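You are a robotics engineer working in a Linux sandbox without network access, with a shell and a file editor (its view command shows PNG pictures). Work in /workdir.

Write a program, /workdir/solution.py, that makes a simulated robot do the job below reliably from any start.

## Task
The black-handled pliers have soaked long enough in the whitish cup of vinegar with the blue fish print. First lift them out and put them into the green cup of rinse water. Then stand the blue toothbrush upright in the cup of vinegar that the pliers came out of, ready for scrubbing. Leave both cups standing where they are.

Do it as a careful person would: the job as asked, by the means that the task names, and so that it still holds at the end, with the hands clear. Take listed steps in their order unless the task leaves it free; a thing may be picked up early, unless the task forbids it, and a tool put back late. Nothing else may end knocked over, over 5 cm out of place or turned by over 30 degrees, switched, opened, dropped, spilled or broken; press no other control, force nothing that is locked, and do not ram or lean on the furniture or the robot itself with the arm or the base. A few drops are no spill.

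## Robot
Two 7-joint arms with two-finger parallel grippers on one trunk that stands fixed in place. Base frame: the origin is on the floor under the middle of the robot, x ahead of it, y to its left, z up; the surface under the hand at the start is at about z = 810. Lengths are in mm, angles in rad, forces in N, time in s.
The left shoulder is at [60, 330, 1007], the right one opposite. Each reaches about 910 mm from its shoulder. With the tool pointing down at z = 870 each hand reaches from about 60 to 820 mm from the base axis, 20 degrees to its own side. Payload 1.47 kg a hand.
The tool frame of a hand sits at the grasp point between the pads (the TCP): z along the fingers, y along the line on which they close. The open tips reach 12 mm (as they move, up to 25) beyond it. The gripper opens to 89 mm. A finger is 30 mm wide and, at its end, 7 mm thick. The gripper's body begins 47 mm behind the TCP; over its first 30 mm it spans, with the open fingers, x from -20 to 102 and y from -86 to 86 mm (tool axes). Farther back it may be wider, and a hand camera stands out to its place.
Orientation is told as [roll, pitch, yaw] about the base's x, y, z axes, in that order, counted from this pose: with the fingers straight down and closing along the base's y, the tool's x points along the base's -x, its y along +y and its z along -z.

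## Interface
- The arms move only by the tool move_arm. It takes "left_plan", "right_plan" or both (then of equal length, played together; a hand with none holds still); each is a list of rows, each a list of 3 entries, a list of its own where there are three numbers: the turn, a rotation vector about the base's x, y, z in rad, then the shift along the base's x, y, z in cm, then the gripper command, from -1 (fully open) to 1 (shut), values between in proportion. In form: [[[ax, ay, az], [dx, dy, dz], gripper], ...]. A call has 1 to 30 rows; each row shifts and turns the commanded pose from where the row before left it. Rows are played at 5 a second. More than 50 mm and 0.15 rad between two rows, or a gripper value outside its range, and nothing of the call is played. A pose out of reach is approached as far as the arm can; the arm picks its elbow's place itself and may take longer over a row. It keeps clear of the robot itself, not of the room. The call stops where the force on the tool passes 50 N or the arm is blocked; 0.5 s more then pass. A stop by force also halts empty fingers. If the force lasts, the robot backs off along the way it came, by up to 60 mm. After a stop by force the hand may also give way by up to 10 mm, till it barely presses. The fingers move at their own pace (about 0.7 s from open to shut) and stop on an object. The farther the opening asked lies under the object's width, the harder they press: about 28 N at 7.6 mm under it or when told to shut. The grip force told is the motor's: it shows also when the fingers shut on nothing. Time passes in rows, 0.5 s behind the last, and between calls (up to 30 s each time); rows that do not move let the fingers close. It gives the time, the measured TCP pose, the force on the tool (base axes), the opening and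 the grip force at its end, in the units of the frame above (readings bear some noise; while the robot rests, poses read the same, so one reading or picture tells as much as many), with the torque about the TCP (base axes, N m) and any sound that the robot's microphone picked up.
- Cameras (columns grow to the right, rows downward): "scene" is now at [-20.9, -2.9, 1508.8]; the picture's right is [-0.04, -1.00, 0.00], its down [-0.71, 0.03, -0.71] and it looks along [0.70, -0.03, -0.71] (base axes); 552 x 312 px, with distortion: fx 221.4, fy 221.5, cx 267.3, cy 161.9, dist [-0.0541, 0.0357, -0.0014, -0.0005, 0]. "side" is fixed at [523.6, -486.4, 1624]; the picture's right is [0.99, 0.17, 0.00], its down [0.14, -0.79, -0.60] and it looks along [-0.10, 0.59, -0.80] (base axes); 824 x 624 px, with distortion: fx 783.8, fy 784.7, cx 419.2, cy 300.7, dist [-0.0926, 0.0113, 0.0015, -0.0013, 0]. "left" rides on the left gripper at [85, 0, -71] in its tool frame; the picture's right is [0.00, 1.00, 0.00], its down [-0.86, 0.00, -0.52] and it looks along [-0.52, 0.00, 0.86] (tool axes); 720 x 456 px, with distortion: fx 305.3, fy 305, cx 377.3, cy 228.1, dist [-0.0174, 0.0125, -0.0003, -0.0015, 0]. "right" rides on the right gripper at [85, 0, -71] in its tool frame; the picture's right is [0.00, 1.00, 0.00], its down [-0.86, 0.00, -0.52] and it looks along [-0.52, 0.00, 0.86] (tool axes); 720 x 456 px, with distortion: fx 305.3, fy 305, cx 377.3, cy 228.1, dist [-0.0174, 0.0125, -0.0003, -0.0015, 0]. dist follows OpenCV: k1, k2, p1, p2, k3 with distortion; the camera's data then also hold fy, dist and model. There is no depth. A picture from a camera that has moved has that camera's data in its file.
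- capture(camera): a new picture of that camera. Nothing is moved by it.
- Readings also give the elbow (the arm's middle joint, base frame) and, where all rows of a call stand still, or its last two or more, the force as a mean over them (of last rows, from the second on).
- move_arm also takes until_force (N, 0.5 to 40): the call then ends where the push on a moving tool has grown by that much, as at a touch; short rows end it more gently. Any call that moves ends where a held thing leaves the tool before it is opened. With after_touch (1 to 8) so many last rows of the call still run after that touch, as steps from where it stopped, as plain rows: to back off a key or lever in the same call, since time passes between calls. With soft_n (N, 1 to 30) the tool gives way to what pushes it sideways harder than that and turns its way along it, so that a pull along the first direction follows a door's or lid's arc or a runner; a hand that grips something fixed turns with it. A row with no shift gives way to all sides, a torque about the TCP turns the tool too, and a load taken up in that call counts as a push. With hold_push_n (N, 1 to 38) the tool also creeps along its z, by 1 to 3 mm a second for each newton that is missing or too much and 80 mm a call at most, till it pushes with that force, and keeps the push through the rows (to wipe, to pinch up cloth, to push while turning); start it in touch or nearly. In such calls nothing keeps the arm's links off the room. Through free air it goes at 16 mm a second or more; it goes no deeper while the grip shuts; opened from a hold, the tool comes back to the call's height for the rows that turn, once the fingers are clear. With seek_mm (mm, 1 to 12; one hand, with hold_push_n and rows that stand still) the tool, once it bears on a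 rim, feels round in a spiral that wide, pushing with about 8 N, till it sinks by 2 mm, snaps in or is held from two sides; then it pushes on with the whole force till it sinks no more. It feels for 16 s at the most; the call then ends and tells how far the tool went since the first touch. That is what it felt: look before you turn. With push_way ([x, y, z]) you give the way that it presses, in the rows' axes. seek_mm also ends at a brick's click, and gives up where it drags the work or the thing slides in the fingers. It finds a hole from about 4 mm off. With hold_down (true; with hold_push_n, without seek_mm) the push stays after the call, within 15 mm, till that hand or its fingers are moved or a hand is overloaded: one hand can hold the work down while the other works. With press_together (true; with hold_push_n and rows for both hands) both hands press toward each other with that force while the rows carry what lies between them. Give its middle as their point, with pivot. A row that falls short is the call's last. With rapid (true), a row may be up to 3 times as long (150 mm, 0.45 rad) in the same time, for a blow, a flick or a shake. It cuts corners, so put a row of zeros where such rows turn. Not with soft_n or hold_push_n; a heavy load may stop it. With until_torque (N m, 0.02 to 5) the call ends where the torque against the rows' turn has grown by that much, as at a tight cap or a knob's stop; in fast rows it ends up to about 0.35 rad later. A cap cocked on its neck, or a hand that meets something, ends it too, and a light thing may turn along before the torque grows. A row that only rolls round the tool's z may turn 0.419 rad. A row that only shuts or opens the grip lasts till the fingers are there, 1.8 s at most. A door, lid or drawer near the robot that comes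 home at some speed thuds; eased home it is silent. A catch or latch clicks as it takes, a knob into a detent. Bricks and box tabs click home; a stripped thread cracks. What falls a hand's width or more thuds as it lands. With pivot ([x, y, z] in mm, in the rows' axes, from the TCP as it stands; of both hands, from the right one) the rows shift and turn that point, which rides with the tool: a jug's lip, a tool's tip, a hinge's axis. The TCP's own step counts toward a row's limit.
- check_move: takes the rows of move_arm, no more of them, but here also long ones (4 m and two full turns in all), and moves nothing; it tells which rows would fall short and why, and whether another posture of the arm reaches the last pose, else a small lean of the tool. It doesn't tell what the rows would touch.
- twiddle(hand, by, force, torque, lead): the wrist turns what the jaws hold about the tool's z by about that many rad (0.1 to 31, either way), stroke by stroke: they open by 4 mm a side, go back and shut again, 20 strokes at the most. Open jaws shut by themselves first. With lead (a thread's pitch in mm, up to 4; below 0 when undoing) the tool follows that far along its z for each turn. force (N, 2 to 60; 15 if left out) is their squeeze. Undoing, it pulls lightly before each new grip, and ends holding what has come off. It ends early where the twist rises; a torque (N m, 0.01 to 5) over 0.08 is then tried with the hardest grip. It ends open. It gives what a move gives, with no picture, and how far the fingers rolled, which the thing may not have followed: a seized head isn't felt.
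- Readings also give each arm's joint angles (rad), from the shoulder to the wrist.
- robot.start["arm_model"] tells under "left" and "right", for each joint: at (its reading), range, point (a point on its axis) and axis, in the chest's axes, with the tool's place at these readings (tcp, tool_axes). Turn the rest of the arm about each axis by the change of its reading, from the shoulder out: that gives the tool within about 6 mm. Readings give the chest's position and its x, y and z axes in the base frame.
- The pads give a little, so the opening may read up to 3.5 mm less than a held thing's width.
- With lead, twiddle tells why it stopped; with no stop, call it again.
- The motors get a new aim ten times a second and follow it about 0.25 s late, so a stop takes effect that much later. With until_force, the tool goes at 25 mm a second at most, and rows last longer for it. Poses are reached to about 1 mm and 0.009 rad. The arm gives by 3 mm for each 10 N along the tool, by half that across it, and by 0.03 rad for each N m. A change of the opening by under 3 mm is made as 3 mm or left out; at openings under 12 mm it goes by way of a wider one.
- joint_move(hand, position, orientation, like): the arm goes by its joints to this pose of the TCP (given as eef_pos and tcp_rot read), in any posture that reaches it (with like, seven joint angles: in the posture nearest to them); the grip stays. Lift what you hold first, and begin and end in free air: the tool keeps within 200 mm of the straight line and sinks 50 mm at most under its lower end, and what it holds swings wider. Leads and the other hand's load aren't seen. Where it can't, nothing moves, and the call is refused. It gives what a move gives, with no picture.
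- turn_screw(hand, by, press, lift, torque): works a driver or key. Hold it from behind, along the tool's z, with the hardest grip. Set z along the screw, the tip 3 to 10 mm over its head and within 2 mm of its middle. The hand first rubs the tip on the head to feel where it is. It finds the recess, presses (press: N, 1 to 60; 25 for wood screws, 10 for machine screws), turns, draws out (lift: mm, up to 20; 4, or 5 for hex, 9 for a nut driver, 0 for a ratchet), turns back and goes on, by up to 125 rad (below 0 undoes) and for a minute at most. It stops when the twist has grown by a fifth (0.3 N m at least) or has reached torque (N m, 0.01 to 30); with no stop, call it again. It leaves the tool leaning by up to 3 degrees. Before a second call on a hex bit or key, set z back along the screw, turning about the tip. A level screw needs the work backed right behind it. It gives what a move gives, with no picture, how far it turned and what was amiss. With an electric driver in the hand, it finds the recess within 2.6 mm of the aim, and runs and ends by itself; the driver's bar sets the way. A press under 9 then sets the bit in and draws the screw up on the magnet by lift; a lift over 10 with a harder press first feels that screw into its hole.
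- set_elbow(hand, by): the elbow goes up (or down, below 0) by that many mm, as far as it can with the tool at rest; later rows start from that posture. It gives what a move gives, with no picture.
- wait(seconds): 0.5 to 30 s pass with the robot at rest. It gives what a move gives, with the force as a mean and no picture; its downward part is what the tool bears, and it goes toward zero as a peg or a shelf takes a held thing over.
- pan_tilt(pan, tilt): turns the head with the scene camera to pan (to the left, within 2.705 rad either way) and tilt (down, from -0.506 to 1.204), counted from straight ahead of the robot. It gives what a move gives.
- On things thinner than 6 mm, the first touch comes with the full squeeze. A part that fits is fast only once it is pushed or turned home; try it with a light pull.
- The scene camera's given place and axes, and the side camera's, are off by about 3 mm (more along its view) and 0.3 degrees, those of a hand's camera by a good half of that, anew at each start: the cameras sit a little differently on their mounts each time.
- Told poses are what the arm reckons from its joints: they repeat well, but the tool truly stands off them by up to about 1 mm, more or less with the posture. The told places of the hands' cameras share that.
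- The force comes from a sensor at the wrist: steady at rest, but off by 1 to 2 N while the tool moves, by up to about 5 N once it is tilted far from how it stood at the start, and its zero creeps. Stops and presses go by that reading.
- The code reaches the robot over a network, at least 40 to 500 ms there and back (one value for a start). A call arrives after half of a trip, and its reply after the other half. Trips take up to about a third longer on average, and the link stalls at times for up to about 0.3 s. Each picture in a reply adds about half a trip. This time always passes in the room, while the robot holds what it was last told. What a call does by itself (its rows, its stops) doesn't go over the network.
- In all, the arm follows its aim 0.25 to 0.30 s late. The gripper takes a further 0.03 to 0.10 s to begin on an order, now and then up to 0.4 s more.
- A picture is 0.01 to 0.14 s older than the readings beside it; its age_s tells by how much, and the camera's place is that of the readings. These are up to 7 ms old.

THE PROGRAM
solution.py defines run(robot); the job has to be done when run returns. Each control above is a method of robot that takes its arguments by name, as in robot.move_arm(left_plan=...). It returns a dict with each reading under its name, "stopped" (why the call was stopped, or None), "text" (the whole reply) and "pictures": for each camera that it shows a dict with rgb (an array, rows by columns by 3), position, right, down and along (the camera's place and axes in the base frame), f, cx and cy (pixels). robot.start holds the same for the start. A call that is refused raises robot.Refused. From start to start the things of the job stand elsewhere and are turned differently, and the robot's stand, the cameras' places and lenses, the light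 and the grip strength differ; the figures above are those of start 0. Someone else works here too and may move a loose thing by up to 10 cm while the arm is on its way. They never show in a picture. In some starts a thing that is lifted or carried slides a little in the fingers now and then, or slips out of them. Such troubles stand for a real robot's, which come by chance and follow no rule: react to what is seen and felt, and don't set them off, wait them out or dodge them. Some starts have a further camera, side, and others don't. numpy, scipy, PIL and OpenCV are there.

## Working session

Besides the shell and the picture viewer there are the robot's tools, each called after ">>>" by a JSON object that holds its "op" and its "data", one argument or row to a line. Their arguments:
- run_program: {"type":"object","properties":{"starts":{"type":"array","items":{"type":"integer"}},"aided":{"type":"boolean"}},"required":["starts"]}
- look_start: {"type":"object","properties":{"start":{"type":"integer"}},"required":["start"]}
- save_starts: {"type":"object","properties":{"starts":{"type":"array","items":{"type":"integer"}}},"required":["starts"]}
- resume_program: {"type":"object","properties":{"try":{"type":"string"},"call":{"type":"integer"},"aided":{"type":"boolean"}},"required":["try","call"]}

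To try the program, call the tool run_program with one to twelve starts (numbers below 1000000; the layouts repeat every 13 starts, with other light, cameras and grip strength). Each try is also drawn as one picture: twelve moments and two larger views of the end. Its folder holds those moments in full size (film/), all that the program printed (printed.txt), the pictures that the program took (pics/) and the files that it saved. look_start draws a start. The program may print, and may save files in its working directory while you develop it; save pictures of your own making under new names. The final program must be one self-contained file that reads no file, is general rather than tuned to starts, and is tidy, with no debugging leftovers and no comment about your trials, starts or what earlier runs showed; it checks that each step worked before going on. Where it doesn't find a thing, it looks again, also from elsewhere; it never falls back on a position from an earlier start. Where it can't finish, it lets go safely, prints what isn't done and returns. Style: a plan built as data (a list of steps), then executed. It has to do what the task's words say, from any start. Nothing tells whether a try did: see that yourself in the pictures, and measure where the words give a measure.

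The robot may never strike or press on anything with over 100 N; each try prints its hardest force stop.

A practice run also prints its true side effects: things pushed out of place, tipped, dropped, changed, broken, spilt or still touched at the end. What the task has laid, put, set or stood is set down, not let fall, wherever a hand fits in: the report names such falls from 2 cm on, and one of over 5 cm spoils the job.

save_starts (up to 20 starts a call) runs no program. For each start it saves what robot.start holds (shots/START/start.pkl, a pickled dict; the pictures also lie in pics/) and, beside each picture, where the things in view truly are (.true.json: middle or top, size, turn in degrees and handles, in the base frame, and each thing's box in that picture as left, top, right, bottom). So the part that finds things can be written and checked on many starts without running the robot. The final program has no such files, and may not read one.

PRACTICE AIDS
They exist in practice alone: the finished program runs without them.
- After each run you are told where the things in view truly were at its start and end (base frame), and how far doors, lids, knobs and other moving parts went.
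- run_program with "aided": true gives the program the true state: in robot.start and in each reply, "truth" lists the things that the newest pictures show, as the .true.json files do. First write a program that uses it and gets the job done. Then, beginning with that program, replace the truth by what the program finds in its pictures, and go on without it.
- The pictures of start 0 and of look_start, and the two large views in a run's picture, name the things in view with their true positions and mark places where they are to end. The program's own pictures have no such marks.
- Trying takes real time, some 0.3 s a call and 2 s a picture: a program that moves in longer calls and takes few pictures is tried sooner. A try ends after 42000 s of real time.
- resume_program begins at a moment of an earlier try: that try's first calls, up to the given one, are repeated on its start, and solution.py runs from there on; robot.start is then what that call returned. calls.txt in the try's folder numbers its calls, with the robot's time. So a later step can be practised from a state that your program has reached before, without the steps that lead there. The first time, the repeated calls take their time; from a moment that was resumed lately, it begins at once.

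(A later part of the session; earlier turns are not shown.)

```bash
cd /workdir/dev; sed -n 1,420p part2.py
```

```text
# ---------------------------------------------------------------- poses and room for the hand

ARM_REACH = 640.0                               # shoulder to wrist
WRIST_BEHIND_TCP = 247.0
WRIST_OFFSET = 76.0
TRAVEL_HEIGHT = RIM + 95.0                      # the lowest part of a travelling hand stays over this


@dataclass(frozen=True, eq=False)
class Pose:
    """The TCP's place. The tool tilts about its closing line, its fingers toward the heading yaw,
    and rolls about that heading."""
    place: np.ndarray
    yaw: float
    tilt: float
    roll: float = 0.0

    @property
    def angles(self):
        return np.array([self.yaw, self.tilt, self.roll])

    @property
    def axes(self):
        return Rotation.from_euler("ZXY", (self.yaw, self.roll, -self.tilt)).as_matrix() @ TOOL_DOWN

    def carry(self, points):
        return points @ self.axes.T + self.place

    def shifted(self, shift):
        return replace(self, place=self.place + shift)

    def holding(self, held):
        """The lie in the room of a thing that lies so in the tool's frame."""
        return Lie(self.carry(held.foot), self.axes @ held.axes, held.score)

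    def grip_on(self, lie):
        """The lie in the tool's frame of a thing that lies so in the room."""
        return Lie((lie.foot - self.place) @ self.axes, self.axes.T @ lie.axes, lie.score)


def pose_with(tool_point, place, *angles):
    """The pose that brings a point of the tool's frame to a place."""
    return Pose(place - Pose(np.zeros(3), *angles).carry(np.asarray(tool_point, float)), *angles)


def subdivide(poses, step, angle_step):
    path = []
    for a, b in zip(poses, poses[1:]):
        shift, twist = b.place - a.place, b.angles - a.angles
        count = max(np.linalg.norm(shift) / step, np.linalg.norm(twist) / angle_step)
        path += [Pose(a.place + k * shift, *(a.angles + k * twist)) for k in np.linspace(0, 1, int(count) + 2)[1:]]
    return path


def box_points(xs, ys, zs):
    return np.array(list(product(xs, ys, zs)), float)


def finger_points(opening):
    tip, inner = fingertip(opening), opening / 2
    ends = box_points(np.linspace(-15, 15, 7), (inner, inner + 7), tip - np.array([0.0, 5.0]))
    sides = box_points((-15, 15), (inner, inner + 7, inner + 13), tip - np.arange(10.0, 60.0, 4.0))
    one = np.vstack([ends, sides])
    return np.vstack([one, one * (1, -1, 1)])


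def body_points(opening):
    """Points on the gripper's links and body, the camera and the wrist, in the tool's frame."""
    tip, elbow = fingertip(opening), 57.0 + 0.33 * opening
    links = [box_points((-8, 8), (-y, y), (z,)) for y, z in
             ((elbow, tip - 72), (elbow - 8, tip - 90), ((elbow + opening / 2 + 18) / 2, tip - 58))]
    ring = heading(np.arange(16) * np.pi / 8)
    boxy = np.sign(ring) * np.sqrt(np.abs(ring))
    body = [boxy * (np.interp(-z, (47, 150), (27, 37)), 52, 0) + z * UP for z in np.linspace(-47, -150, 6)]
    wrist = [ring * (48 if z > -190 else 40) + z * UP for z in np.linspace(-165, -290, 6)]
    camera = box_points((72, 90, 108), (-17, 17), (-65, -82, -99))
    back = box_points((-58,), (-22, 0, 22), (-83, -120))
    return np.vstack(links + body + wrist + [camera, back])


def gap_to_cup(points, xy, hollow=False):
    outside = np.linalg.norm(points[:, :2] - xy, axis=1) - np.interp(points[:, 2], (TABLE, RIM), (31.5, RIM_RADIUS))
    above = np.maximum(points[:, 2] - RIM, 0)
    return np.hypot(outside if hollow else np.maximum(outside, 0), above) - 1.3


def spine(shape, lie):
    """Points that stand for the whole of a long thing."""
    return np.vstack([lie.at(np.linspace(0, shape.length, 12)[:, None]), lie.carry(shape.balls[::3, :3])])


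# ---------------------------------------------------------------- the arms


class Setback(Exception):
    """A step did not work out; the plan goes back and tries again."""


class Arm:
    def __init__(self, robot, side, readings):
        self.robot, self.side, self.readings = robot, side, readings
        self.sign = 1 if side == "left" else -1
        self.shoulder = np.array([60.0, 330.0 * self.sign, 1007.0])
        self.command = -1.0
        self.yaw = 0.0                          # counted on through full turns of the wrist
        self.camera_shift = measure_camera_shift(View(robot.start["pictures"][side], self.opening), self.opening)

    def reading(self, name):
        return self.readings[f"{self.side}_{name}"]

    @property
    def opening(self):
        return float(self.reading("width"))

    @property
    def measured_axes(self):
        return Rotation.from_euler("xyz", self.reading("tcp_rot")).as_matrix() @ TOOL_DOWN

    @property
    def pose(self):
        _, y, z = self.measured_axes.T
        yaw = self.yaw + wrap(azimuth(y) - np.pi / 2 - self.yaw)
        tilt = np.arctan2(z @ heading(yaw), z @ np.cross(y, heading(yaw)))
        return Pose(np.array(self.reading("eef_pos"), float), yaw, tilt, np.arcsin(y[2]))

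    def yaws(self, angle):
        """The yaws of this heading that the wrist's range may allow."""
        return [yaw for yaw in wrap(angle) + 2 * np.pi * np.arange(-1, 2) if -1.0 < self.sign * yaw < 6.0]

    def stretch(self, pose):
        """The least distance from shoulder to wrist with which the arm can take this pose."""
        z = pose.axes[:, 2]
        offset = pose.place - WRIST_BEHIND_TCP * z - self.shoulder
        return float(np.hypot(offset @ z, np.linalg.norm(np.cross(offset, z)) - WRIST_OFFSET))

    def wrist_points(self, pose):
        """The underside of the wrist joint, which bulges out beside the tool's axis."""
        z = pose.axes[:, 2]
        bulge = unit(np.cross(np.cross(UP, pose.place - self.shoulder), z))
        middle = pose.place - WRIST_BEHIND_TCP * z + WRIST_OFFSET * bulge
        return middle + np.vstack([58.0 * SPOKES[::15] - 20.0 * UP, -60.0 * UP])

    def rows(self, path):
        rows, place, axes = [], self.pose.place, self.measured_axes
        for pose in path:
            twist, shift = Rotation.from_matrix(pose.axes @ axes.T).as_rotvec(), (pose.place - place) / 10
            rows.append([twist.tolist(), shift.tolist(), self.command])
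            place, axes = pose.place, pose.axes
        return rows

    def play(self, rows, **options):
        try:
            reply = self.robot.move_arm(**{f"{self.side}_plan": rows}, **options)
        except self.robot.Refused as refusal:
            raise Setback(f"the {self.side} arm refused a move: {refusal}") from refusal
        self.readings.update(reply)
        return reply["stopped"]

    def can_follow(self, poses):
        rows = self.rows(subdivide([self.pose] + poses, 400.0, 0.6))
        try:
            return "short" not in self.robot.check_move(**{f"{self.side}_plan": rows})["text"]
        except self.robot.Refused:
            return False

    def move(self, poses, step=45.0, angle_step=0.13, until_force=None):
        """Go through the poses. Tells whether a touch ended the move early."""
        path = subdivide([self.pose] + poses, step, angle_step)
        options = {"until_force": until_force} if until_force else {}
        while path:
            part, path = path[:30], path[30:]
            rows = self.rows(part)
            twist, shift, _ = rows[0]
            if np.linalg.norm(twist) > 0.148 or np.linalg.norm(shift) > 4.9:
                count = int(max(np.linalg.norm(twist) / 0.12, np.linalg.norm(shift) / 4.0)) + 1
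                first = [[value / count for value in twist], [value / count for value in shift], self.command]
                path = part[31 - count:] + path
                part = part[:31 - count]
                rows = [first] * count + rows[1:len(part)]
            stopped = self.play(rows, **options)
            self.yaw = self.yaw_reached(part, stopped)
            if stopped and until_force and "as much as was asked" in stopped:
                return True
            if stopped:
                raise Setback(f"the {self.side} arm was stopped: {stopped}")
            miss = Rotation.from_matrix(part[-1].axes @ self.measured_axes.T).magnitude()
            if np.linalg.norm(self.pose.place - part[-1].place) > 8.0 or miss > 0.08:
                raise Setback(f"the {self.side} arm fell short of its pose")
        return False

    def yaw_reached(self, path, stopped):
        if not stopped:
            return path[-1].yaw
        yaw = self.pose.yaw
        return min(path, key=lambda pose: abs(wrap(pose.yaw - yaw)) + np.linalg.norm(pose.place - self.pose.place) / 500).yaw

    def grip(self, *openings):
        """Bring the fingers to each of these openings in turn."""
        commands = [float(np.clip(1 - 2 * opening / FULL_OPENING, -1, 1)) for opening in openings]
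        self.command = commands[-1]
        self.play([[[0, 0, 0], [0, 0, 0], command] for command in commands])

    def view(self, reply):
        return View(reply["pictures"][self.side], self.opening, self.camera_shift)

    def look(self):
        return self.view(self.robot.capture(camera=self.side))

    def pose_to_see(self, target, back, height, swing=0.0):
        """A pose whose camera, on the far side of the hand, sees the target clear of the fingers."""
        way = azimuth(target - self.shoulder) + swing
        yaw = min(self.yaws(way + np.pi), key=lambda yaw: abs(yaw - self.sign * np.pi))
        tilt = -np.arctan2(back, height) - 26 * DEG
        return pose_with(CAMERA_IN_TOOL, target - back * heading(way) + height * UP, yaw, tilt)

    def rest_pose(self):
        return Pose(np.array([260.0, 480.0 * self.sign, 1200.0]), self.sign * 2.6, -0.3)


# ---------------------------------------------------------------- grasps and ways into a cup

Hold = namedtuple("Hold", "point way")          # in the thing's frame; way runs along it, away from the camera
Manner = namedtuple("Manner", "holds table_tilts shifting_holds dangles foot_offset")
MANNERS = {
    PLIERS: Manner(holds=[Hold(np.array([0.0, 26.3 * side, 150.0]), unit(np.array([0.0, -0.17 * side, 1.0])))
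                          for side in (1, -1)],
                   table_tilts=(-8, -15, -22), shifting_holds=[Hold(45.0 * UP, -UP)], dangles=True, foot_offset=4.0),
    BRUSH: Manner(holds=[Hold(162.0 * UP, UP)], table_tilts=(-15, -22, -30, -8, -38, -45),
                  shifting_holds=[Hold(abs(z) * UP, np.sign(z) * UP) for z in (162.0, 130.0, 100.0, 70.0, -50.0, -20.0)],
                  dangles=False, foot_offset=14.0),
}
LEAN = 8 * DEG                                  # at which a thing is let go in a cup, all but touching the rim
HELD_WIDTHS = (2.5, 20.0)
SEEN = 0.55                                     # the least score at which a thing counts as seen
WORKING_OPENING = 26.0
Grasp = namedtuple("Grasp", "arm yaw tilt holds side")      # of the holds, the one farthest toward side is meant


def stands(lie):
    return lie.along[2] > 0.7


def hold_on(lie, grasp):
    """The point by which the thing is taken, and its way there, in the room."""
    hold = max(grasp.holds, key=lambda hold: lie.axes @ hold.point @ grasp.side)
    return Hold(lie.carry(hold.point), lie.axes @ hold.way)


def least_rise(pose, xy, way=UP):
    """How far along this way from the pose the fingers must stay to open and shut clear of the cup."""
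    points = pose.carry(np.vstack([finger_points(opening) for opening in (7.0, 16.0, WORKING_OPENING)]))
    rise = 40.0
    while rise > -12.0 and gap_to_cup(points + (rise - 0.5) * way, xy, hollow=True).min() > 2.0:
        rise -= 0.5
    return rise


def grasp_pose(lie, grasp, xy=None):
    """Where the hand takes the thing: just over the rim of the cup at xy, or with the fingertips on the table."""
    point, way = hold_on(lie, grasp)
    if xy is None:
        corner = (PAD_HALF_WIDTH * np.clip(grasp.tilt / (8 * DEG), -1, 1), 0, fingertip(8.0))
        yaw = grasp.yaw + wrap(azimuth(way) - grasp.yaw)
        return pose_with(corner, np.append(point[:2], TABLE + 0.8), yaw, grasp.tilt)
    angles = grasp.yaw, grasp.tilt, -np.arctan2(way @ heading(grasp.yaw + np.pi / 2), way[2])
    slant = way @ Pose(point, *angles).axes[:, 0]
    pose = pose_with((-9.0 * slant, 0, fingertip(8.0)), point, *angles)
    return pose.shifted(least_rise(pose, xy, way) * way)


def descent(pose):
    return [pose.shifted(rise * UP) for rise in (60.0, 30.0, 0.0)]


def hanging(held, foot, yaw, lean=np.zeros(3)):
    """The pose in which the held thing has its foot at this place and leans this way, by the vector's length."""
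    tilt = np.arctan2(-held.along[0], -held.along[2]) - lean @ heading(yaw)
    roll = np.arcsin(held.along[1]) - lean @ heading(yaw + np.pi / 2)
    return pose_with(held.foot, foot, yaw, tilt, roll)


def way_into_cup(shape, held, xy, yaw):
    """The poses over the cup, just within it, with the foot on its floor, and leaning toward the nearest rim."""
    manner, entry = MANNERS[shape], np.append(xy, RIM + 25.0)
    upright = hanging(held, entry, yaw)
    face = upright.holding(held).axes[:, 0]
    ahead = face * np.sign(face @ upright.axes[:, 2] + 1e-9)
    foot, lean = np.append(xy, CUP_FLOOR) + manner.foot_offset * ahead, LEAN * ahead
    over = upright if manner.dangles else hanging(held, entry, yaw, lean)
    return [over, over.shifted(-55.0 * UP), over.shifted(foot - entry), hanging(held, foot, yaw, lean)]


def way_over_table(lie, pose, goal):
    """The poses by which a lying thing, grasped in this pose, goes just over the table to the goal."""
    yaw = pose.yaw + wrap(azimuth(goal.along) - azimuth(lie.along))
    end = pose_with(pose.grip_on(lie).foot, goal.foot, yaw, pose.tilt, pose.roll)
    return [pose.shifted(10.0 * UP), end.shifted(10.0 * UP), end]


def way_up(shape, lie, pose, xy=None):
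    """The poses by which a thing grasped in this pose is lifted, out of the cup at xy or off the table,
    and its lie in the tool's frame after that."""
    held = pose.grip_on(lie)
    if xy is not None:
        mouth = np.append(xy, RIM)
        foot = lie.foot + 0.3 * (mouth - lie.foot) * (1, 1, 0) + 6.0 * UP
        return [hanging(held, foot, pose.yaw, (mouth - foot) * (1, 1, 0) / (RIM - CUP_FLOOR)),
                hanging(held, mouth - 80.0 * UP, pose.yaw), hanging(held, mouth + 22.0 * UP, pose.yaw)], held
    if not MANNERS[shape].dangles:
        return [pose.shifted(15.0 * UP), pose.shifted(60.0 * UP)], held
    pinch, hinge = pose.carry(np.array([-4.0, 0.0, fingertip(8.0) - 3.0])), -pose.axes[:, 1]
    raised = [nudged(lie, lie.foot, np.zeros(3), angle * hinge) for angle in np.radians([6, 20, 35, 50, 65, 78, 90])]
    poses = [pose.shifted(stage.carry((pinch - lie.foot) @ lie.axes) - pinch) for stage in raised]
    return poses + [poses[-1].shifted(25.0 * UP)], poses[-1].grip_on(raised[-1])


# ---------------------------------------------------------------- the job

# Where a camera stands to see a place: how far back, how high, and how far round it.
NEAR_STATIONS = ((70.0, 220.0, 0.0), (130.0, 230.0, 0.6), (180.0, 260.0, -0.4))
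HIGH_STATIONS = ((40.0, 480.0, 0.9), (40.0, 480.0, -0.9), (120.0, 450.0, 0.0))


class Job:
    """What is known of the table, and the steps that change it."""

    def __init__(self, robot):
        self.robot = robot
        self.readings = dict(robot.start)
        self.arms = [Arm(robot, side, self.readings) for side in ("left", "right")]
        self.cups = {}                          # "vinegar" and "rinse": where each stands
        self.other_cups = []
        self.lies = {}                          # shape: its lie when last seen
        self.arm = self.arms[0]                 # the arm at work
        self.grasp = None
        self.failed_grasps = []
        self.load = None                        # the shape in the fingers
        self.held = None                        # its lie in the tool's frame
        self.origin = None                      # the name of the cup it came from; None for the table
        self.way_back = []                      # the poses by which it came from there, last first
        self.entry_yaw = 0.0
        self.stumbles = 0                       # setbacks since it was grasped
        self.cramped = False                    # whether the thing lies where no grasp will do

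    @property
    def idle_arm(self):
        return next(arm for arm in self.arms if arm is not self.arm)

    def cup_round(self, lie):
        """The name of the cup in which a thing stands that lies so, or None."""
        return next((name for name, xy in self.cups.items()
                     if stands(lie) and np.linalg.norm(lie.foot[:2] - xy) < RIM_RADIUS), None)

    def cup_of(self, shape):
        return self.cup_round(self.lies[shape]) if shape in self.lies else None

    # ---- room and routes

    def room(self, arm, poses, opening, shape=None, cup=None):
        """The hand's least gap to the table and what stands on it; the fingers may near the shape and the cup."""
        body, fingers = body_points(opening), finger_points(opening)[::5]
        body = np.vstack([np.vstack([pose.carry(body), arm.wrist_points(pose)]) for pose in poses])
        hand = np.vstack([body] + [pose.carry(fingers) for pose in poses])
        gaps = [body[:, 2].min() - TABLE]
        gaps += [gap_to_cup(body if name == cup else hand, xy).min() for name, xy in self.cups.items()]
        gaps += [gap_to_cup(hand, xy).min() for xy in self.other_cups]
        for other, lie in self.lies.items():
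            if other is not shape and stands(lie):
                gaps.append(np.linalg.norm(hand[:, None] - spine(other, lie), axis=2).min() - 8.0)
        return float(min(gaps))

    def travel_pose(self, arm, pose):
        """The pose, raised if need be till the hand and its load pass over everything."""
        lowest = pose.carry(np.vstack([body_points(arm.opening), finger_points(arm.opening)]))[:, 2].min()
        rise = TRAVEL_HEIGHT - lowest
        if self.load and arm is self.arm:
            tops = [RIM] + [lie.at(shape.length)[2] for shape, lie in self.lies.items()]
            rise = max(rise, max(tops) + 22.0 - spine(self.load, pose.holding(self.held))[:, 2].min())
        return pose.shifted(max(rise, 0.0) * UP)

    def routes(self, arm, goal):
        """Routes over the things to the goal: straight, and with the wrist's turn made nearer the shoulder."""
        start = arm.pose
        outward = unit((start.place + goal.place - 2 * arm.shoulder) * (1, 1, 0))
        hub = np.append((arm.shoulder + 430.0 * outward)[:2], 1100.0)
        level_start, level_goal = (pose_with((0, 0, 20), pose.carry(20.0 * UP), pose.yaw, 0.0) for pose in (start, goal))
        for corners in ([start, goal], [start, level_start, level_goal], [start, level_start, goal], [start, level_goal],
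                        [start, Pose(hub, start.yaw, 0.0), Pose(hub, goal.yaw, 0.0), goal],
                        [start, Pose(hub, start.yaw, 0.0), Pose(hub, goal.yaw, 0.0), level_goal],
                        [level_start, Pose(hub, start.yaw, 0.0), Pose(hub, goal.yaw, 0.0), goal],
                        [level_start, Pose(hub, start.yaw, 0.0), Pose(hub, goal.yaw, 0.0), level_goal]):
            route = [self.travel_pose(arm, pose) for pose in corners[:1] + subdivide(corners, 400.0, 0.6)] + [goal]
            if max(arm.stretch(pose) for pose in route) < ARM_REACH:
                yield route

    def route_to(self, arm, poses):
        """A route to the first of the poses from which the arm can go on through the others, or None."""
        for _, route in zip(range(3), self.routes(arm, poses[0])):
            if self.room(arm, subdivide(route[-2:], 25.0, 0.2), arm.opening, self.load) > 3.0 \
                    and arm.can_follow(route + poses[1:]):
                return route
        return None

    def travel(self, arm, route):
        if self.load and arm is self.arm:
            arm.move(route, step=30.0, angle_step=0.11)
        else:
            arm.move(route)

    def go_to_first(self, arm, poses):
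        """Travel to the first of these poses that the arm can reach. Tells whether there was one."""
        for pose in poses:
            route = self.route_to(arm, [pose])
            if route:
                self.travel(arm, route)
                return True
        return False
```

```bash
cd /workdir/dev; sed -n 421,1000p part2.py
```

```text
    def rest(self, arm):
        pose = arm.rest_pose()
        if np.linalg.norm(arm.pose.place - pose.place) > 20.0:
            self.go_to_first(arm, [pose, replace(pose, yaw=arm.pose.yaw, tilt=0.0)])

    def take_arm(self, arm):
        """Put this arm to work, with the other out of its way."""
        self.arm = arm
        self.rest(self.idle_arm)

    def nearest_arms(self, place):
        return sorted(self.arms, key=lambda arm: np.linalg.norm(place - arm.shoulder) - 150.0 * (arm is self.arm))

    # ---- looking

    def views_of(self, target, stations=NEAR_STATIONS):
        """Pictures of a place, each from elsewhere."""
        for arm, (back, height, swing) in product(self.nearest_arms(target), stations):
            self.take_arm(arm)
            if self.go_to_first(arm, [arm.pose_to_see(target, back, height, swing * arm.sign)]):
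                yield arm.look()

    def wide_views(self):
        """Pictures of the whole table, each from elsewhere."""
        for arm, (x, y) in product(self.nearest_arms(self.arm.pose.place), ((560, 60), (520, 300), (760, 120))):
            self.take_arm(arm)
            if self.go_to_first(arm, [arm.pose_to_see(np.array([x, y * arm.sign, TABLE]), 0.5 * x - 130.0, 450.0)]):
                yield arm.look()

    def see_cup(self, name, view, reach=130.0):
        """Note where the picture shows the cup. Gives how far that is from where it was; None if unseen."""
        before = self.cups[name]
        cups = [cup for cup in find_cups(view, area_around(before, reach)) if cup.green == (name == "rinse")
                and all(np.linalg.norm(cup.xy - xy) > 40.0 for xy in self.other_cups)]
        if not cups:
            return None
        self.cups[name] = cups[0].xy
        shift = np.append(cups[0].xy - before, 0.0)
        for shape, lie in self.lies.items():
            if stands(lie) and np.linalg.norm(lie.foot[:2] - before) < RIM_RADIUS:
                self.lies[shape] = replace(lie, foot=lie.foot + shift)
        return float(np.linalg.norm(shift))

    def note(self, shape, lie, least=SEEN):
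        seen = lie.score > least
        if seen:
            self.lies[shape] = lie
        return seen

    def see_in_cup(self, shape, name, view):
        if self.see_cup(name, view) is None:
            return False
        expected = [self.lies[shape]] if self.cup_of(shape) == name else []
        return self.note(shape, find_in_cup(shape, [view], self.cups[name], expected))

    def see_again(self, shape, view):
        """Look for the thing about where it was last seen."""
        name = self.cup_of(shape)
        if name:
            return self.see_in_cup(shape, name, view)
        for cup in self.cups:
            self.see_cup(cup, view)
        return self.note(shape, find_lying(shape, view, area_around(self.lies[shape].at(80.0), 170.0)))

    def survey(self):
        """Find the green cup, the whitish cup with the pliers in it, and the toothbrush."""
        first = [arm.view(self.robot.start) for arm in self.arms]
        for view in chain(first, self.wide_views()):
            for cup in find_cups(view, WORK_AREA):
                if cup.green:
                    self.cups.setdefault("rinse", cup.xy)
                elif "vinegar" not in self.cups and self.note(PLIERS, find_in_cup(PLIERS, [view], cup.xy), 0.45):
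                    self.cups["vinegar"] = cup.xy
                else:
                    self.other_cups.append(cup.xy)
            self.other_cups = [xy for xy in self.other_cups
                               if all(np.linalg.norm(xy - own) > 70.0 for own in self.cups.values())]
            if BRUSH not in self.lies:
                self.note(BRUSH, find_lying(BRUSH, view, WORK_AREA), 0.6)
            if len(self.cups) == 2 and BRUSH in self.lies:
                return
        if len(self.cups) < 2:
            raise Setback("the two cups were not both seen")

    def confirm(self, shape):
        """Look closely where the thing was last seen."""
        lie = self.lies[shape]
        target = np.append(lie.foot[:2], RIM) if stands(lie) else lie.at(80.0) + 60.0 * UP
        if any(self.see_again(shape, view) for view in islice(self.views_of(target), 2)):
            return True
        del self.lies[shape]
        return False

    def find(self, shape):
        """Find the thing: where it was last seen, in either cup, or lying on the table."""
        if shape in self.lies and self.confirm(shape):
            return
        for name in self.cups:
            if any(self.see_in_cup(shape, name, view) for view in islice(self.views_of(np.append(self.cups[name], RIM)), 1)):
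                return
        for view in self.wide_views():
            for name in self.cups:
                self.see_cup(name, view, 300.0)
            if self.note(shape, find_lying(shape, view, WORK_AREA), 0.5) and self.confirm(shape):
                return
        raise Setback(f"the {shape.name} could not be found")

    # ---- choosing how

    def entries(self, arm, shape, held, cup, spare=0.0):
        """The yaws with which the arm could put the held thing into the cup, the best first, with their costs."""
        xy = self.cups[cup]
        outward = azimuth(xy - arm.shoulder[:2]) + (np.pi if held.along[0] > 0 else 0.0)
        found = []
        for swing in np.arange(-90, 91, 15) * DEG:
            for yaw in arm.yaws(outward + swing):
                way = way_into_cup(shape, held, xy, yaw)
                stretch = max(arm.stretch(pose) for pose in way + [way[0].shifted(30.0 * UP)])
                room = self.room(arm, way, WORKING_OPENING, shape, cup) if stretch < ARM_REACH - spare else 0.0
                if room > 4.0 + spare:
                    wound = max(0.0, abs(yaw - arm.sign * 2.6) - 2.4)
                    found.append((abs(swing - 0.2 * arm.sign) + wound + max(0.0, 18.0 - room) / 6
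                                  + max(0.0, stretch - 590.0) / 30, yaw))
        return sorted(found)

    def pose_of(self, lie, grasp):
        return grasp_pose(lie, grasp, self.cups.get(self.cup_round(lie)))

    def way_up(self, shape, lie, pose):
        return way_up(shape, lie, pose, self.cups.get(self.cup_round(lie)))

    def grasp_choices(self, lie, holds, table_tilts):
        """All grasps by these holds that are worth a thought, each with a first cost."""
        for arm, side in product(self.arms, [sign * lie.axes[:, 1] for sign in (1, -1)[:len(holds)]]):
            grasp = Grasp(arm, 0.0, 0.0, holds, side)
            if stands(lie):
                outward = azimuth(lie.foot - arm.shoulder) + np.pi
                ways = [(abs(swing) / 120, outward + swing * DEG, tilt * DEG)
                        for swing, tilt in product(range(-75, 76, 25), (-10, -20, -30, -40))]
            else:
                ways = [(0.3 * rank, azimuth(hold_on(lie, grasp).way), tilt * DEG) for rank, tilt in enumerate(table_tilts)]
            for cost, angle, tilt in ways:
                for yaw in arm.yaws(angle):
                    failures = sum(failed.arm is arm and abs(failed.yaw - yaw) + abs(failed.tilt - tilt) < 0.1
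                                   for failed in self.failed_grasps)
                    wound = max(0.0, abs(yaw - arm.sign * 2.6) - 2.6)
                    yield (cost + wound + 0.3 * (arm is not self.arm) + 0.1 * failures ** 2,
                           grasp._replace(yaw=yaw, tilt=tilt))

    def strain(self, arm, shape, poses, cup=None, spare=0.0):
        """A cost for going through the poses, which grows as room and reach run out; infinite without them."""
        stretch = max(arm.stretch(pose) for pose in poses)
        room = self.room(arm, poses, WORKING_OPENING, shape, cup) if stretch < ARM_REACH - spare else 0.0
        return max(0.0, 25.0 - room) / 8 + max(0.0, stretch - 600.0) / 30 if room > 8.0 + spare else np.inf

    def grasps(self, shape, lie, cup, spare=0.0):
        """The grasps that leave room for the hand and lead into the cup, the best first, each with its way on."""
        found = []
        for cost, grasp in self.grasp_choices(lie, MANNERS[shape].holds, MANNERS[shape].table_tilts):
            pose = self.pose_of(lie, grasp)
            up, held = self.way_up(shape, lie, pose)
            cost += self.strain(grasp.arm, shape, descent(pose) + up, self.cup_round(lie), spare)
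            entries = self.entries(grasp.arm, shape, held, cup, 7.0) if cost < np.inf else []
            if entries:
                shallow = (pose.carry(fingertip(8.0) * UP)[2] - RIM) / 3 if stands(lie) else 0.0
                found.append((cost + entries[0][0] + shallow, grasp, up[-2:]))
        return [(grasp, onward) for _, grasp, onward in sorted(found, key=itemgetter(0))]

    def better_lies(self, shape, cup, views):
        """Lies on bare table in which the thing could be grasped with room to spare, the nearest first."""
        lie = self.lies[shape]
        outline = box_points((0,), np.array([-1, 0, 1]) * (shape.half_width + 8), np.linspace(-8, shape.length + 8, 24))
        moves = product(range(-160, 161, 40), range(-160, 161, 40), (0, -25, 25, -50, 50, -90, 90, -135, 135))
        for x, y, twist in sorted(moves, key=np.linalg.norm)[1:]:
            goal = nudged(lie, lie.at(shape.length / 2), np.array([x, y, 0.0]), twist * DEG * UP)
            points = goal.carry(outline)
            free = np.any([view.sample(view.cues["bare"], points) > 0.5 for view in views], axis=0)
            own = np.linalg.norm(points[:, None] - spine(shape, lie), axis=2).min(axis=1) < 14.0
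            if (free | own).mean() > 0.96 and self.grasps(shape, goal, cup, 12.0):
                yield goal

    def shifting_grasps(self, shape, goal):
        """The grasps by which the lying thing could be shifted to the goal, the best first, each with its way on."""
        lie, found = self.lies[shape], []

        def gap(lie):
            return min(gap_to_cup(spine(shape, lie), xy).min() for xy in [*self.cups.values(), *self.other_cups])

        for hold in MANNERS[shape].shifting_holds:
            for cost, grasp in self.grasp_choices(lie, [hold], (-10, 0, -20, -30, 12, -45, 24)):
                pose = self.pose_of(lie, grasp)
                way = way_over_table(lie, pose, goal)
                path = subdivide(way[:2], 20.0, 0.15)
                cost += self.strain(grasp.arm, shape, descent(pose) + path + descent(way[-1]))
                if cost < np.inf and all(gap(step.holding(pose.grip_on(lie))) > min(gap(lie) - 1.5, 14.0) for step in path):
                    found.append((cost + abs(hold.point[2] - shape.length / 2) / 100, grasp, way))
        return [(grasp, onward) for _, grasp, onward in sorted(found, key=itemgetter(0))]

    # ---- the steps of a transfer

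    def reach_over(self, shape, choices):
        """Bring an open hand over the thing for the first of these grasps that the arm can follow through."""
        lie = self.lies[shape]
        opening = FULL_OPENING if stands(lie) else WORKING_OPENING
        for grasp, onward in choices:
            self.take_arm(grasp.arm)
            if abs(self.arm.opening - opening) > 1.5:
                self.arm.grip(opening)
            route = self.route_to(self.arm, descent(self.pose_of(lie, grasp)) + onward)
            if route:
                self.grasp = grasp
                self.travel(self.arm, route)
                return True
        return False

    def make_room(self, shape, cup):
        """Shift a lying thing a little, to where the hand fits round its proper hold."""
        middle = self.lies[shape].at(shape.length / 2)
        views = list(islice(self.views_of(middle, HIGH_STATIONS), 2))
        for goal in islice(self.better_lies(shape, cup, views), 40):
            if self.reach_over(shape, self.shifting_grasps(shape, goal)[:3]):
                break
        else:
            raise Setback(f"there is no way to shift the {shape.name}")
        self.take(shape)
        self.cramped = False
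        *over, down = way_over_table(self.lies.pop(shape), self.arm.pose, goal)
        if self.arm.move(over, step=5.0, angle_step=0.04, until_force=5.0):
            raise Setback(f"the {shape.name} met something on its way")
        self.arm.move([down], step=2.0, until_force=3.0)
        self.release(shape)

    def approach(self, shape, cup):
        self.cramped = not self.reach_over(shape, self.grasps(shape, self.lies[shape], cup)[:16])
        if self.cramped:
            raise Setback(f"no grasp of the {shape.name} is in reach")

    def aim(self, shape, tolerance):
        """Look again and give the grasp's pose; the thing must still be within tolerance of where it was."""
        before = self.pose_of(self.lies[shape], self.grasp)
        if not self.see_again(shape, self.arm.look()):
            raise Setback(f"the {shape.name} did not show under the hand")
        pose = self.pose_of(self.lies[shape], self.grasp)
        if np.linalg.norm(pose.place - before.place) > tolerance or abs(pose.yaw - before.yaw) > tolerance * DEG:
            raise Setback(f"the place of the {shape.name} has changed")
        return pose

    def reach_into_cup(self, shape, pose):
        arm = self.arm
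        arm.move([pose.shifted(45.0 * UP), pose.shifted(32.0 * UP)], step=15.0)
        pose = self.aim(shape, 10.0)
        way = hold_on(self.lies[shape], self.grasp).way
        arm.grip(WORKING_OPENING)
        if arm.move([pose.shifted(28.0 * way), pose], step=5.0, until_force=3.0):
            raise Setback(f"the fingers met something beside the {shape.name}")
        moved = self.see_cup(self.cup_of(shape), arm.look())
        if moved is not None and moved > 6.0:
            raise Setback(f"the place of the {shape.name} has changed")

    def reach_to_table(self, shape, pose):
        arm = self.arm
        arm.move([pose.shifted(40.0 * UP), pose.shifted(22.0 * UP)], step=15.0)
        pose = self.aim(shape, 10.0)
        arm.move([pose.shifted(18.0 * UP), pose.shifted(12.0 * UP)], step=8.0)
        if arm.move([pose.shifted(-3.0 * UP)], step=1.5, until_force=3.0):
            touch = arm.pose.place[2] - pose.place[2]
            if touch > 2.0:
                raise Setback(f"the fingers met something beside the {shape.name}")
            pose = pose.shifted((touch + 0.4) * UP)
        arm.move([pose])
        self.aim(shape, 7.0)

    def take(self, shape):
        """Lower the fingers round the thing, looking on the way, and shut them softly."""
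        pose = self.aim(shape, 25.0)
        reach = self.reach_into_cup if stands(self.lies[shape]) else self.reach_to_table
        reach(shape, pose)
        self.arm.grip(19.0, 15.5, 12.2, 0.0)
        self.load, self.held = shape, self.arm.pose.grip_on(self.lies[shape])
        self.origin, self.stumbles = self.cup_of(shape), 0
        self.way_back = [self.arm.pose.shifted(60.0 * UP), self.arm.pose]
        self.check_load()

    def check_load(self):
        low, high = HELD_WIDTHS
        if not low < self.arm.opening < high:
            name = self.load.name
            self.load = None
            raise Setback(f"the fingers do not hold the {name}")

    def see_load(self):
        """Look how the thing lies in the fingers now. Gives the picture."""
        self.check_load()
        pose, view = self.arm.pose, self.arm.look()
        lie = find_held(self.load, [view], pose.holding(self.held), pose.carry(20.0 * UP), pose.axes[:, 1])
        if lie.score > SEEN:
            self.held = pose.grip_on(lie)
        return view

    def lift(self, shape):
        way, self.held = self.way_up(shape, self.lies.pop(shape), self.arm.pose)
        self.way_back = way[::-1] + [self.arm.pose]
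        self.arm.move(way[:1], step=6.0, angle_step=0.04)
        self.arm.move(way[1:], step=18.0, angle_step=0.06)
        self.see_load()

    def watch(self, cup):
        """Have the idle hand's camera look at the cup from its own side."""
        arm, target = self.idle_arm, np.append(self.cups[cup], RIM)
        swing = wrap(-arm.sign * 62 * DEG - azimuth(target - arm.shoulder))
        poses = [arm.pose_to_see(target, back, 330.0, swing) for back in (400.0, 480.0)]
        apart = [pose for pose in poses if np.linalg.norm(pose.place - self.arm.pose.place) > 260.0]
        self.go_to_first(arm, apart)

    def carry(self, shape, cup):
        """Bring the thing, foot down, over the cup."""
        for _, yaw in self.entries(self.arm, shape, self.held, cup)[:10]:
            route = self.route_to(self.arm, way_into_cup(shape, self.held, self.cups[cup], yaw))
            if route:
                self.entry_yaw = yaw
                self.travel(self.arm, route)
                return
        raise Setback(f"the {cup} cup is out of reach with the {shape.name}")

    def aim_into(self, shape, cup):
        """Look at the load and the cup. Gives the way into the cup as they are now."""
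        moved = self.see_cup(cup, self.see_load())
        if moved is None:
            moved = self.see_cup(cup, self.idle_arm.look())
        if moved is None:
            self.watch(cup)
            moved = self.see_cup(cup, self.idle_arm.look())
        if moved is None or moved > 25.0:
            raise Setback(f"the {cup} cup is not where it was")
        return way_into_cup(shape, self.held, self.cups[cup], self.entry_yaw)

    def lower(self, shape, cup):
        """Lower the thing into the cup till its foot stands."""
        arm = self.arm
        for _ in range(4):
            over, within, *_ = self.aim_into(shape, cup)
            if np.linalg.norm(arm.pose.holding(self.held).foot - over.holding(self.held).foot) < 5.0:
                break
            arm.move([over], step=15.0, angle_step=0.05)
        if arm.move([over, within], step=5.0, until_force=4.0):
            raise Setback(f"the {shape.name} met the rim")
        *_, down, leaning = self.aim_into(shape, cup)
        if arm.move([down.shifted(35.0 * UP)], step=5.0, angle_step=0.05, until_force=4.0):
            raise Setback(f"the {shape.name} met the cup's wall")
        self.check_load()
        rise = max(least_rise(pose, self.cups[cup]) for pose in (down, leaning))
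        if rise > 18.0:
            raise Setback(f"the grip on the {shape.name} is too low for the cup")
        if not arm.move([down.shifted(max(rise, 10.0) * UP)], step=4.0, until_force=3.0):
            arm.move([down.shifted(rise * UP)], step=1.0, until_force=2.5)
        rise = arm.pose.place[2] - down.place[2]
        if rise > 18.0:
            raise Setback(f"the {shape.name} stuck over the cup's floor")
        arm.move([leaning.shifted((rise + 0.5) * UP)], step=4.0, angle_step=0.03, until_force=4.0)

    def release(self, shape):
        arm = self.arm
        self.check_load()
        self.lies[shape] = arm.pose.holding(self.held)
        arm.grip(arm.opening + 4.0, arm.opening + 8.0, WORKING_OPENING)
        self.load = None
        pose = arm.pose
        back = pose.shifted(-30.0 * pose.axes[:, 2] + 15.0 * UP)
        arm.move([back, self.travel_pose(arm, back)], step=20.0)

    def check_stands(self, shape, cup):
        """See from above that the thing stands in the cup."""
        views = islice(self.views_of(np.append(self.cups[cup], RIM)), 3)
        if not any(self.see_in_cup(shape, cup, view) for view in views):
            self.lies.pop(shape, None)
            raise Setback(f"the {shape.name} did not show in the {cup} cup")

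    def clear_hands(self):
        for arm in self.arms:
            self.rest(arm)

    # ---- setbacks

    def rise_clear(self):
        """Get the working hand up and clear; it keeps what it holds, and opens if it holds nothing."""
        arm = self.arm
        if not HELD_WIDTHS[0] < arm.opening < HELD_WIDTHS[1]:
            self.load = None
        if not self.load and arm.command > 0.9:
            arm.grip(min(arm.opening + 24.0, FULL_OPENING))
        pose = arm.pose
        top = self.travel_pose(arm, pose)
        while arm.stretch(top) > ARM_REACH and top.place[2] > pose.place[2] + 10.0:
            top = top.shifted(-10.0 * UP)
        arm.move([top], step=20.0)

    def put_back(self):
        """Set the load down where it was taken."""
        shape, arm = self.load, self.arm
        if self.origin:
            self.carry(shape, self.origin)
            self.lower(shape, self.origin)
        else:
            if not self.go_to_first(arm, self.way_back[:1]):
                raise Setback(f"there is no way back for the {shape.name}")
            arm.move(self.way_back[1:], step=5.0, until_force=6.0)
        self.release(shape)

    def recover(self):
        """Make ready for another try: with the same grip at first, then with a new one."""
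        self.rise_clear()
        self.stumbles += 1
        if self.load and self.stumbles > 2:
            self.cramped = True
            self.put_back()
        if self.grasp and not self.load:
            self.failed_grasps.append(self.grasp)
            self.grasp = None

    def give_up(self):
        self.rise_clear()
        if self.load:
            self.put_back()
        self.clear_hands()


# ---------------------------------------------------------------- the plan

Step = namedtuple("Step", "words action arguments needed tries again_empty again_holding")


def transfer_steps(shape, cup):
    """The steps that bring a thing into a cup, each with the steps to go back to after a setback."""
    name = shape.name
    find, carry = f"find the {name}", f"carry the {name} over the {cup} cup"

    def not_there(job):
        return job.cup_of(shape) != cup

    def cramped(job):
        return job.cramped and not job.cup_of(shape)

    steps = [
        (find, Job.find, (shape,), always, 3),
        (f"make room round the {name}", Job.make_room, (shape, cup), cramped, 5),
        (f"reach over the {name}", Job.approach, (shape, cup), not_there, 6),
        (f"grasp the {name}", Job.take, (shape,), not_there, 8),
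        (f"lift the {name}", Job.lift, (shape,), not_there, 8),
        (carry, Job.carry, (shape, cup), not_there, 10),
        (f"lower the {name} into the {cup} cup", Job.lower, (shape, cup), not_there, 8),
        (f"let go of the {name}", Job.release, (shape,), lambda job: job.load is shape, 4),
        (f"check the {name} in the {cup} cup", Job.check_stands, (shape, cup), always, 4),
    ]
    return [Step(*step, again_empty=find, again_holding=carry) for step in steps]


def always(job):
    return True


def build_plan():
    survey, clear = "find the cups", "take the hands clear"
    pliers, brush = transfer_steps(PLIERS, "rinse"), transfer_steps(BRUSH, "vinegar")
    return [Step(survey, Job.survey, (), always, 3, survey, survey),
            *pliers,
            *brush,
            pliers[-1]._replace(words="check the pliers once more"),
            Step(clear, Job.clear_hands, (), always, 3, clear, clear)]


def execute(plan, job):
    """Work through the plan. Gives the steps that are left undone."""
    position = {step.words: index for index, step in enumerate(plan)}
    setbacks = Counter()
    index = 0
    while index < len(plan):
        step = plan[index]
        try:
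            if step.needed(job):
                step.action(job, *step.arguments)
            index += 1
        except Setback as setback:
            print(f"{step.words}: {setback}")
            setbacks[index] += 1
            with suppress(Setback):
                job.recover()
            if setbacks[index] >= step.tries:
                return plan[index:]
            index = position[step.again_holding if job.load else step.again_empty]
    return []


def run(robot):
    job = Job(robot)
    undone = execute(build_plan(), job)
    if undone:
        with suppress(Setback):
            job.give_up()
        print("Not done: " + "; ".join(step.words for step in undone))
    else:
        print("The pliers are in the rinse cup and the toothbrush stands in the vinegar cup.")
```

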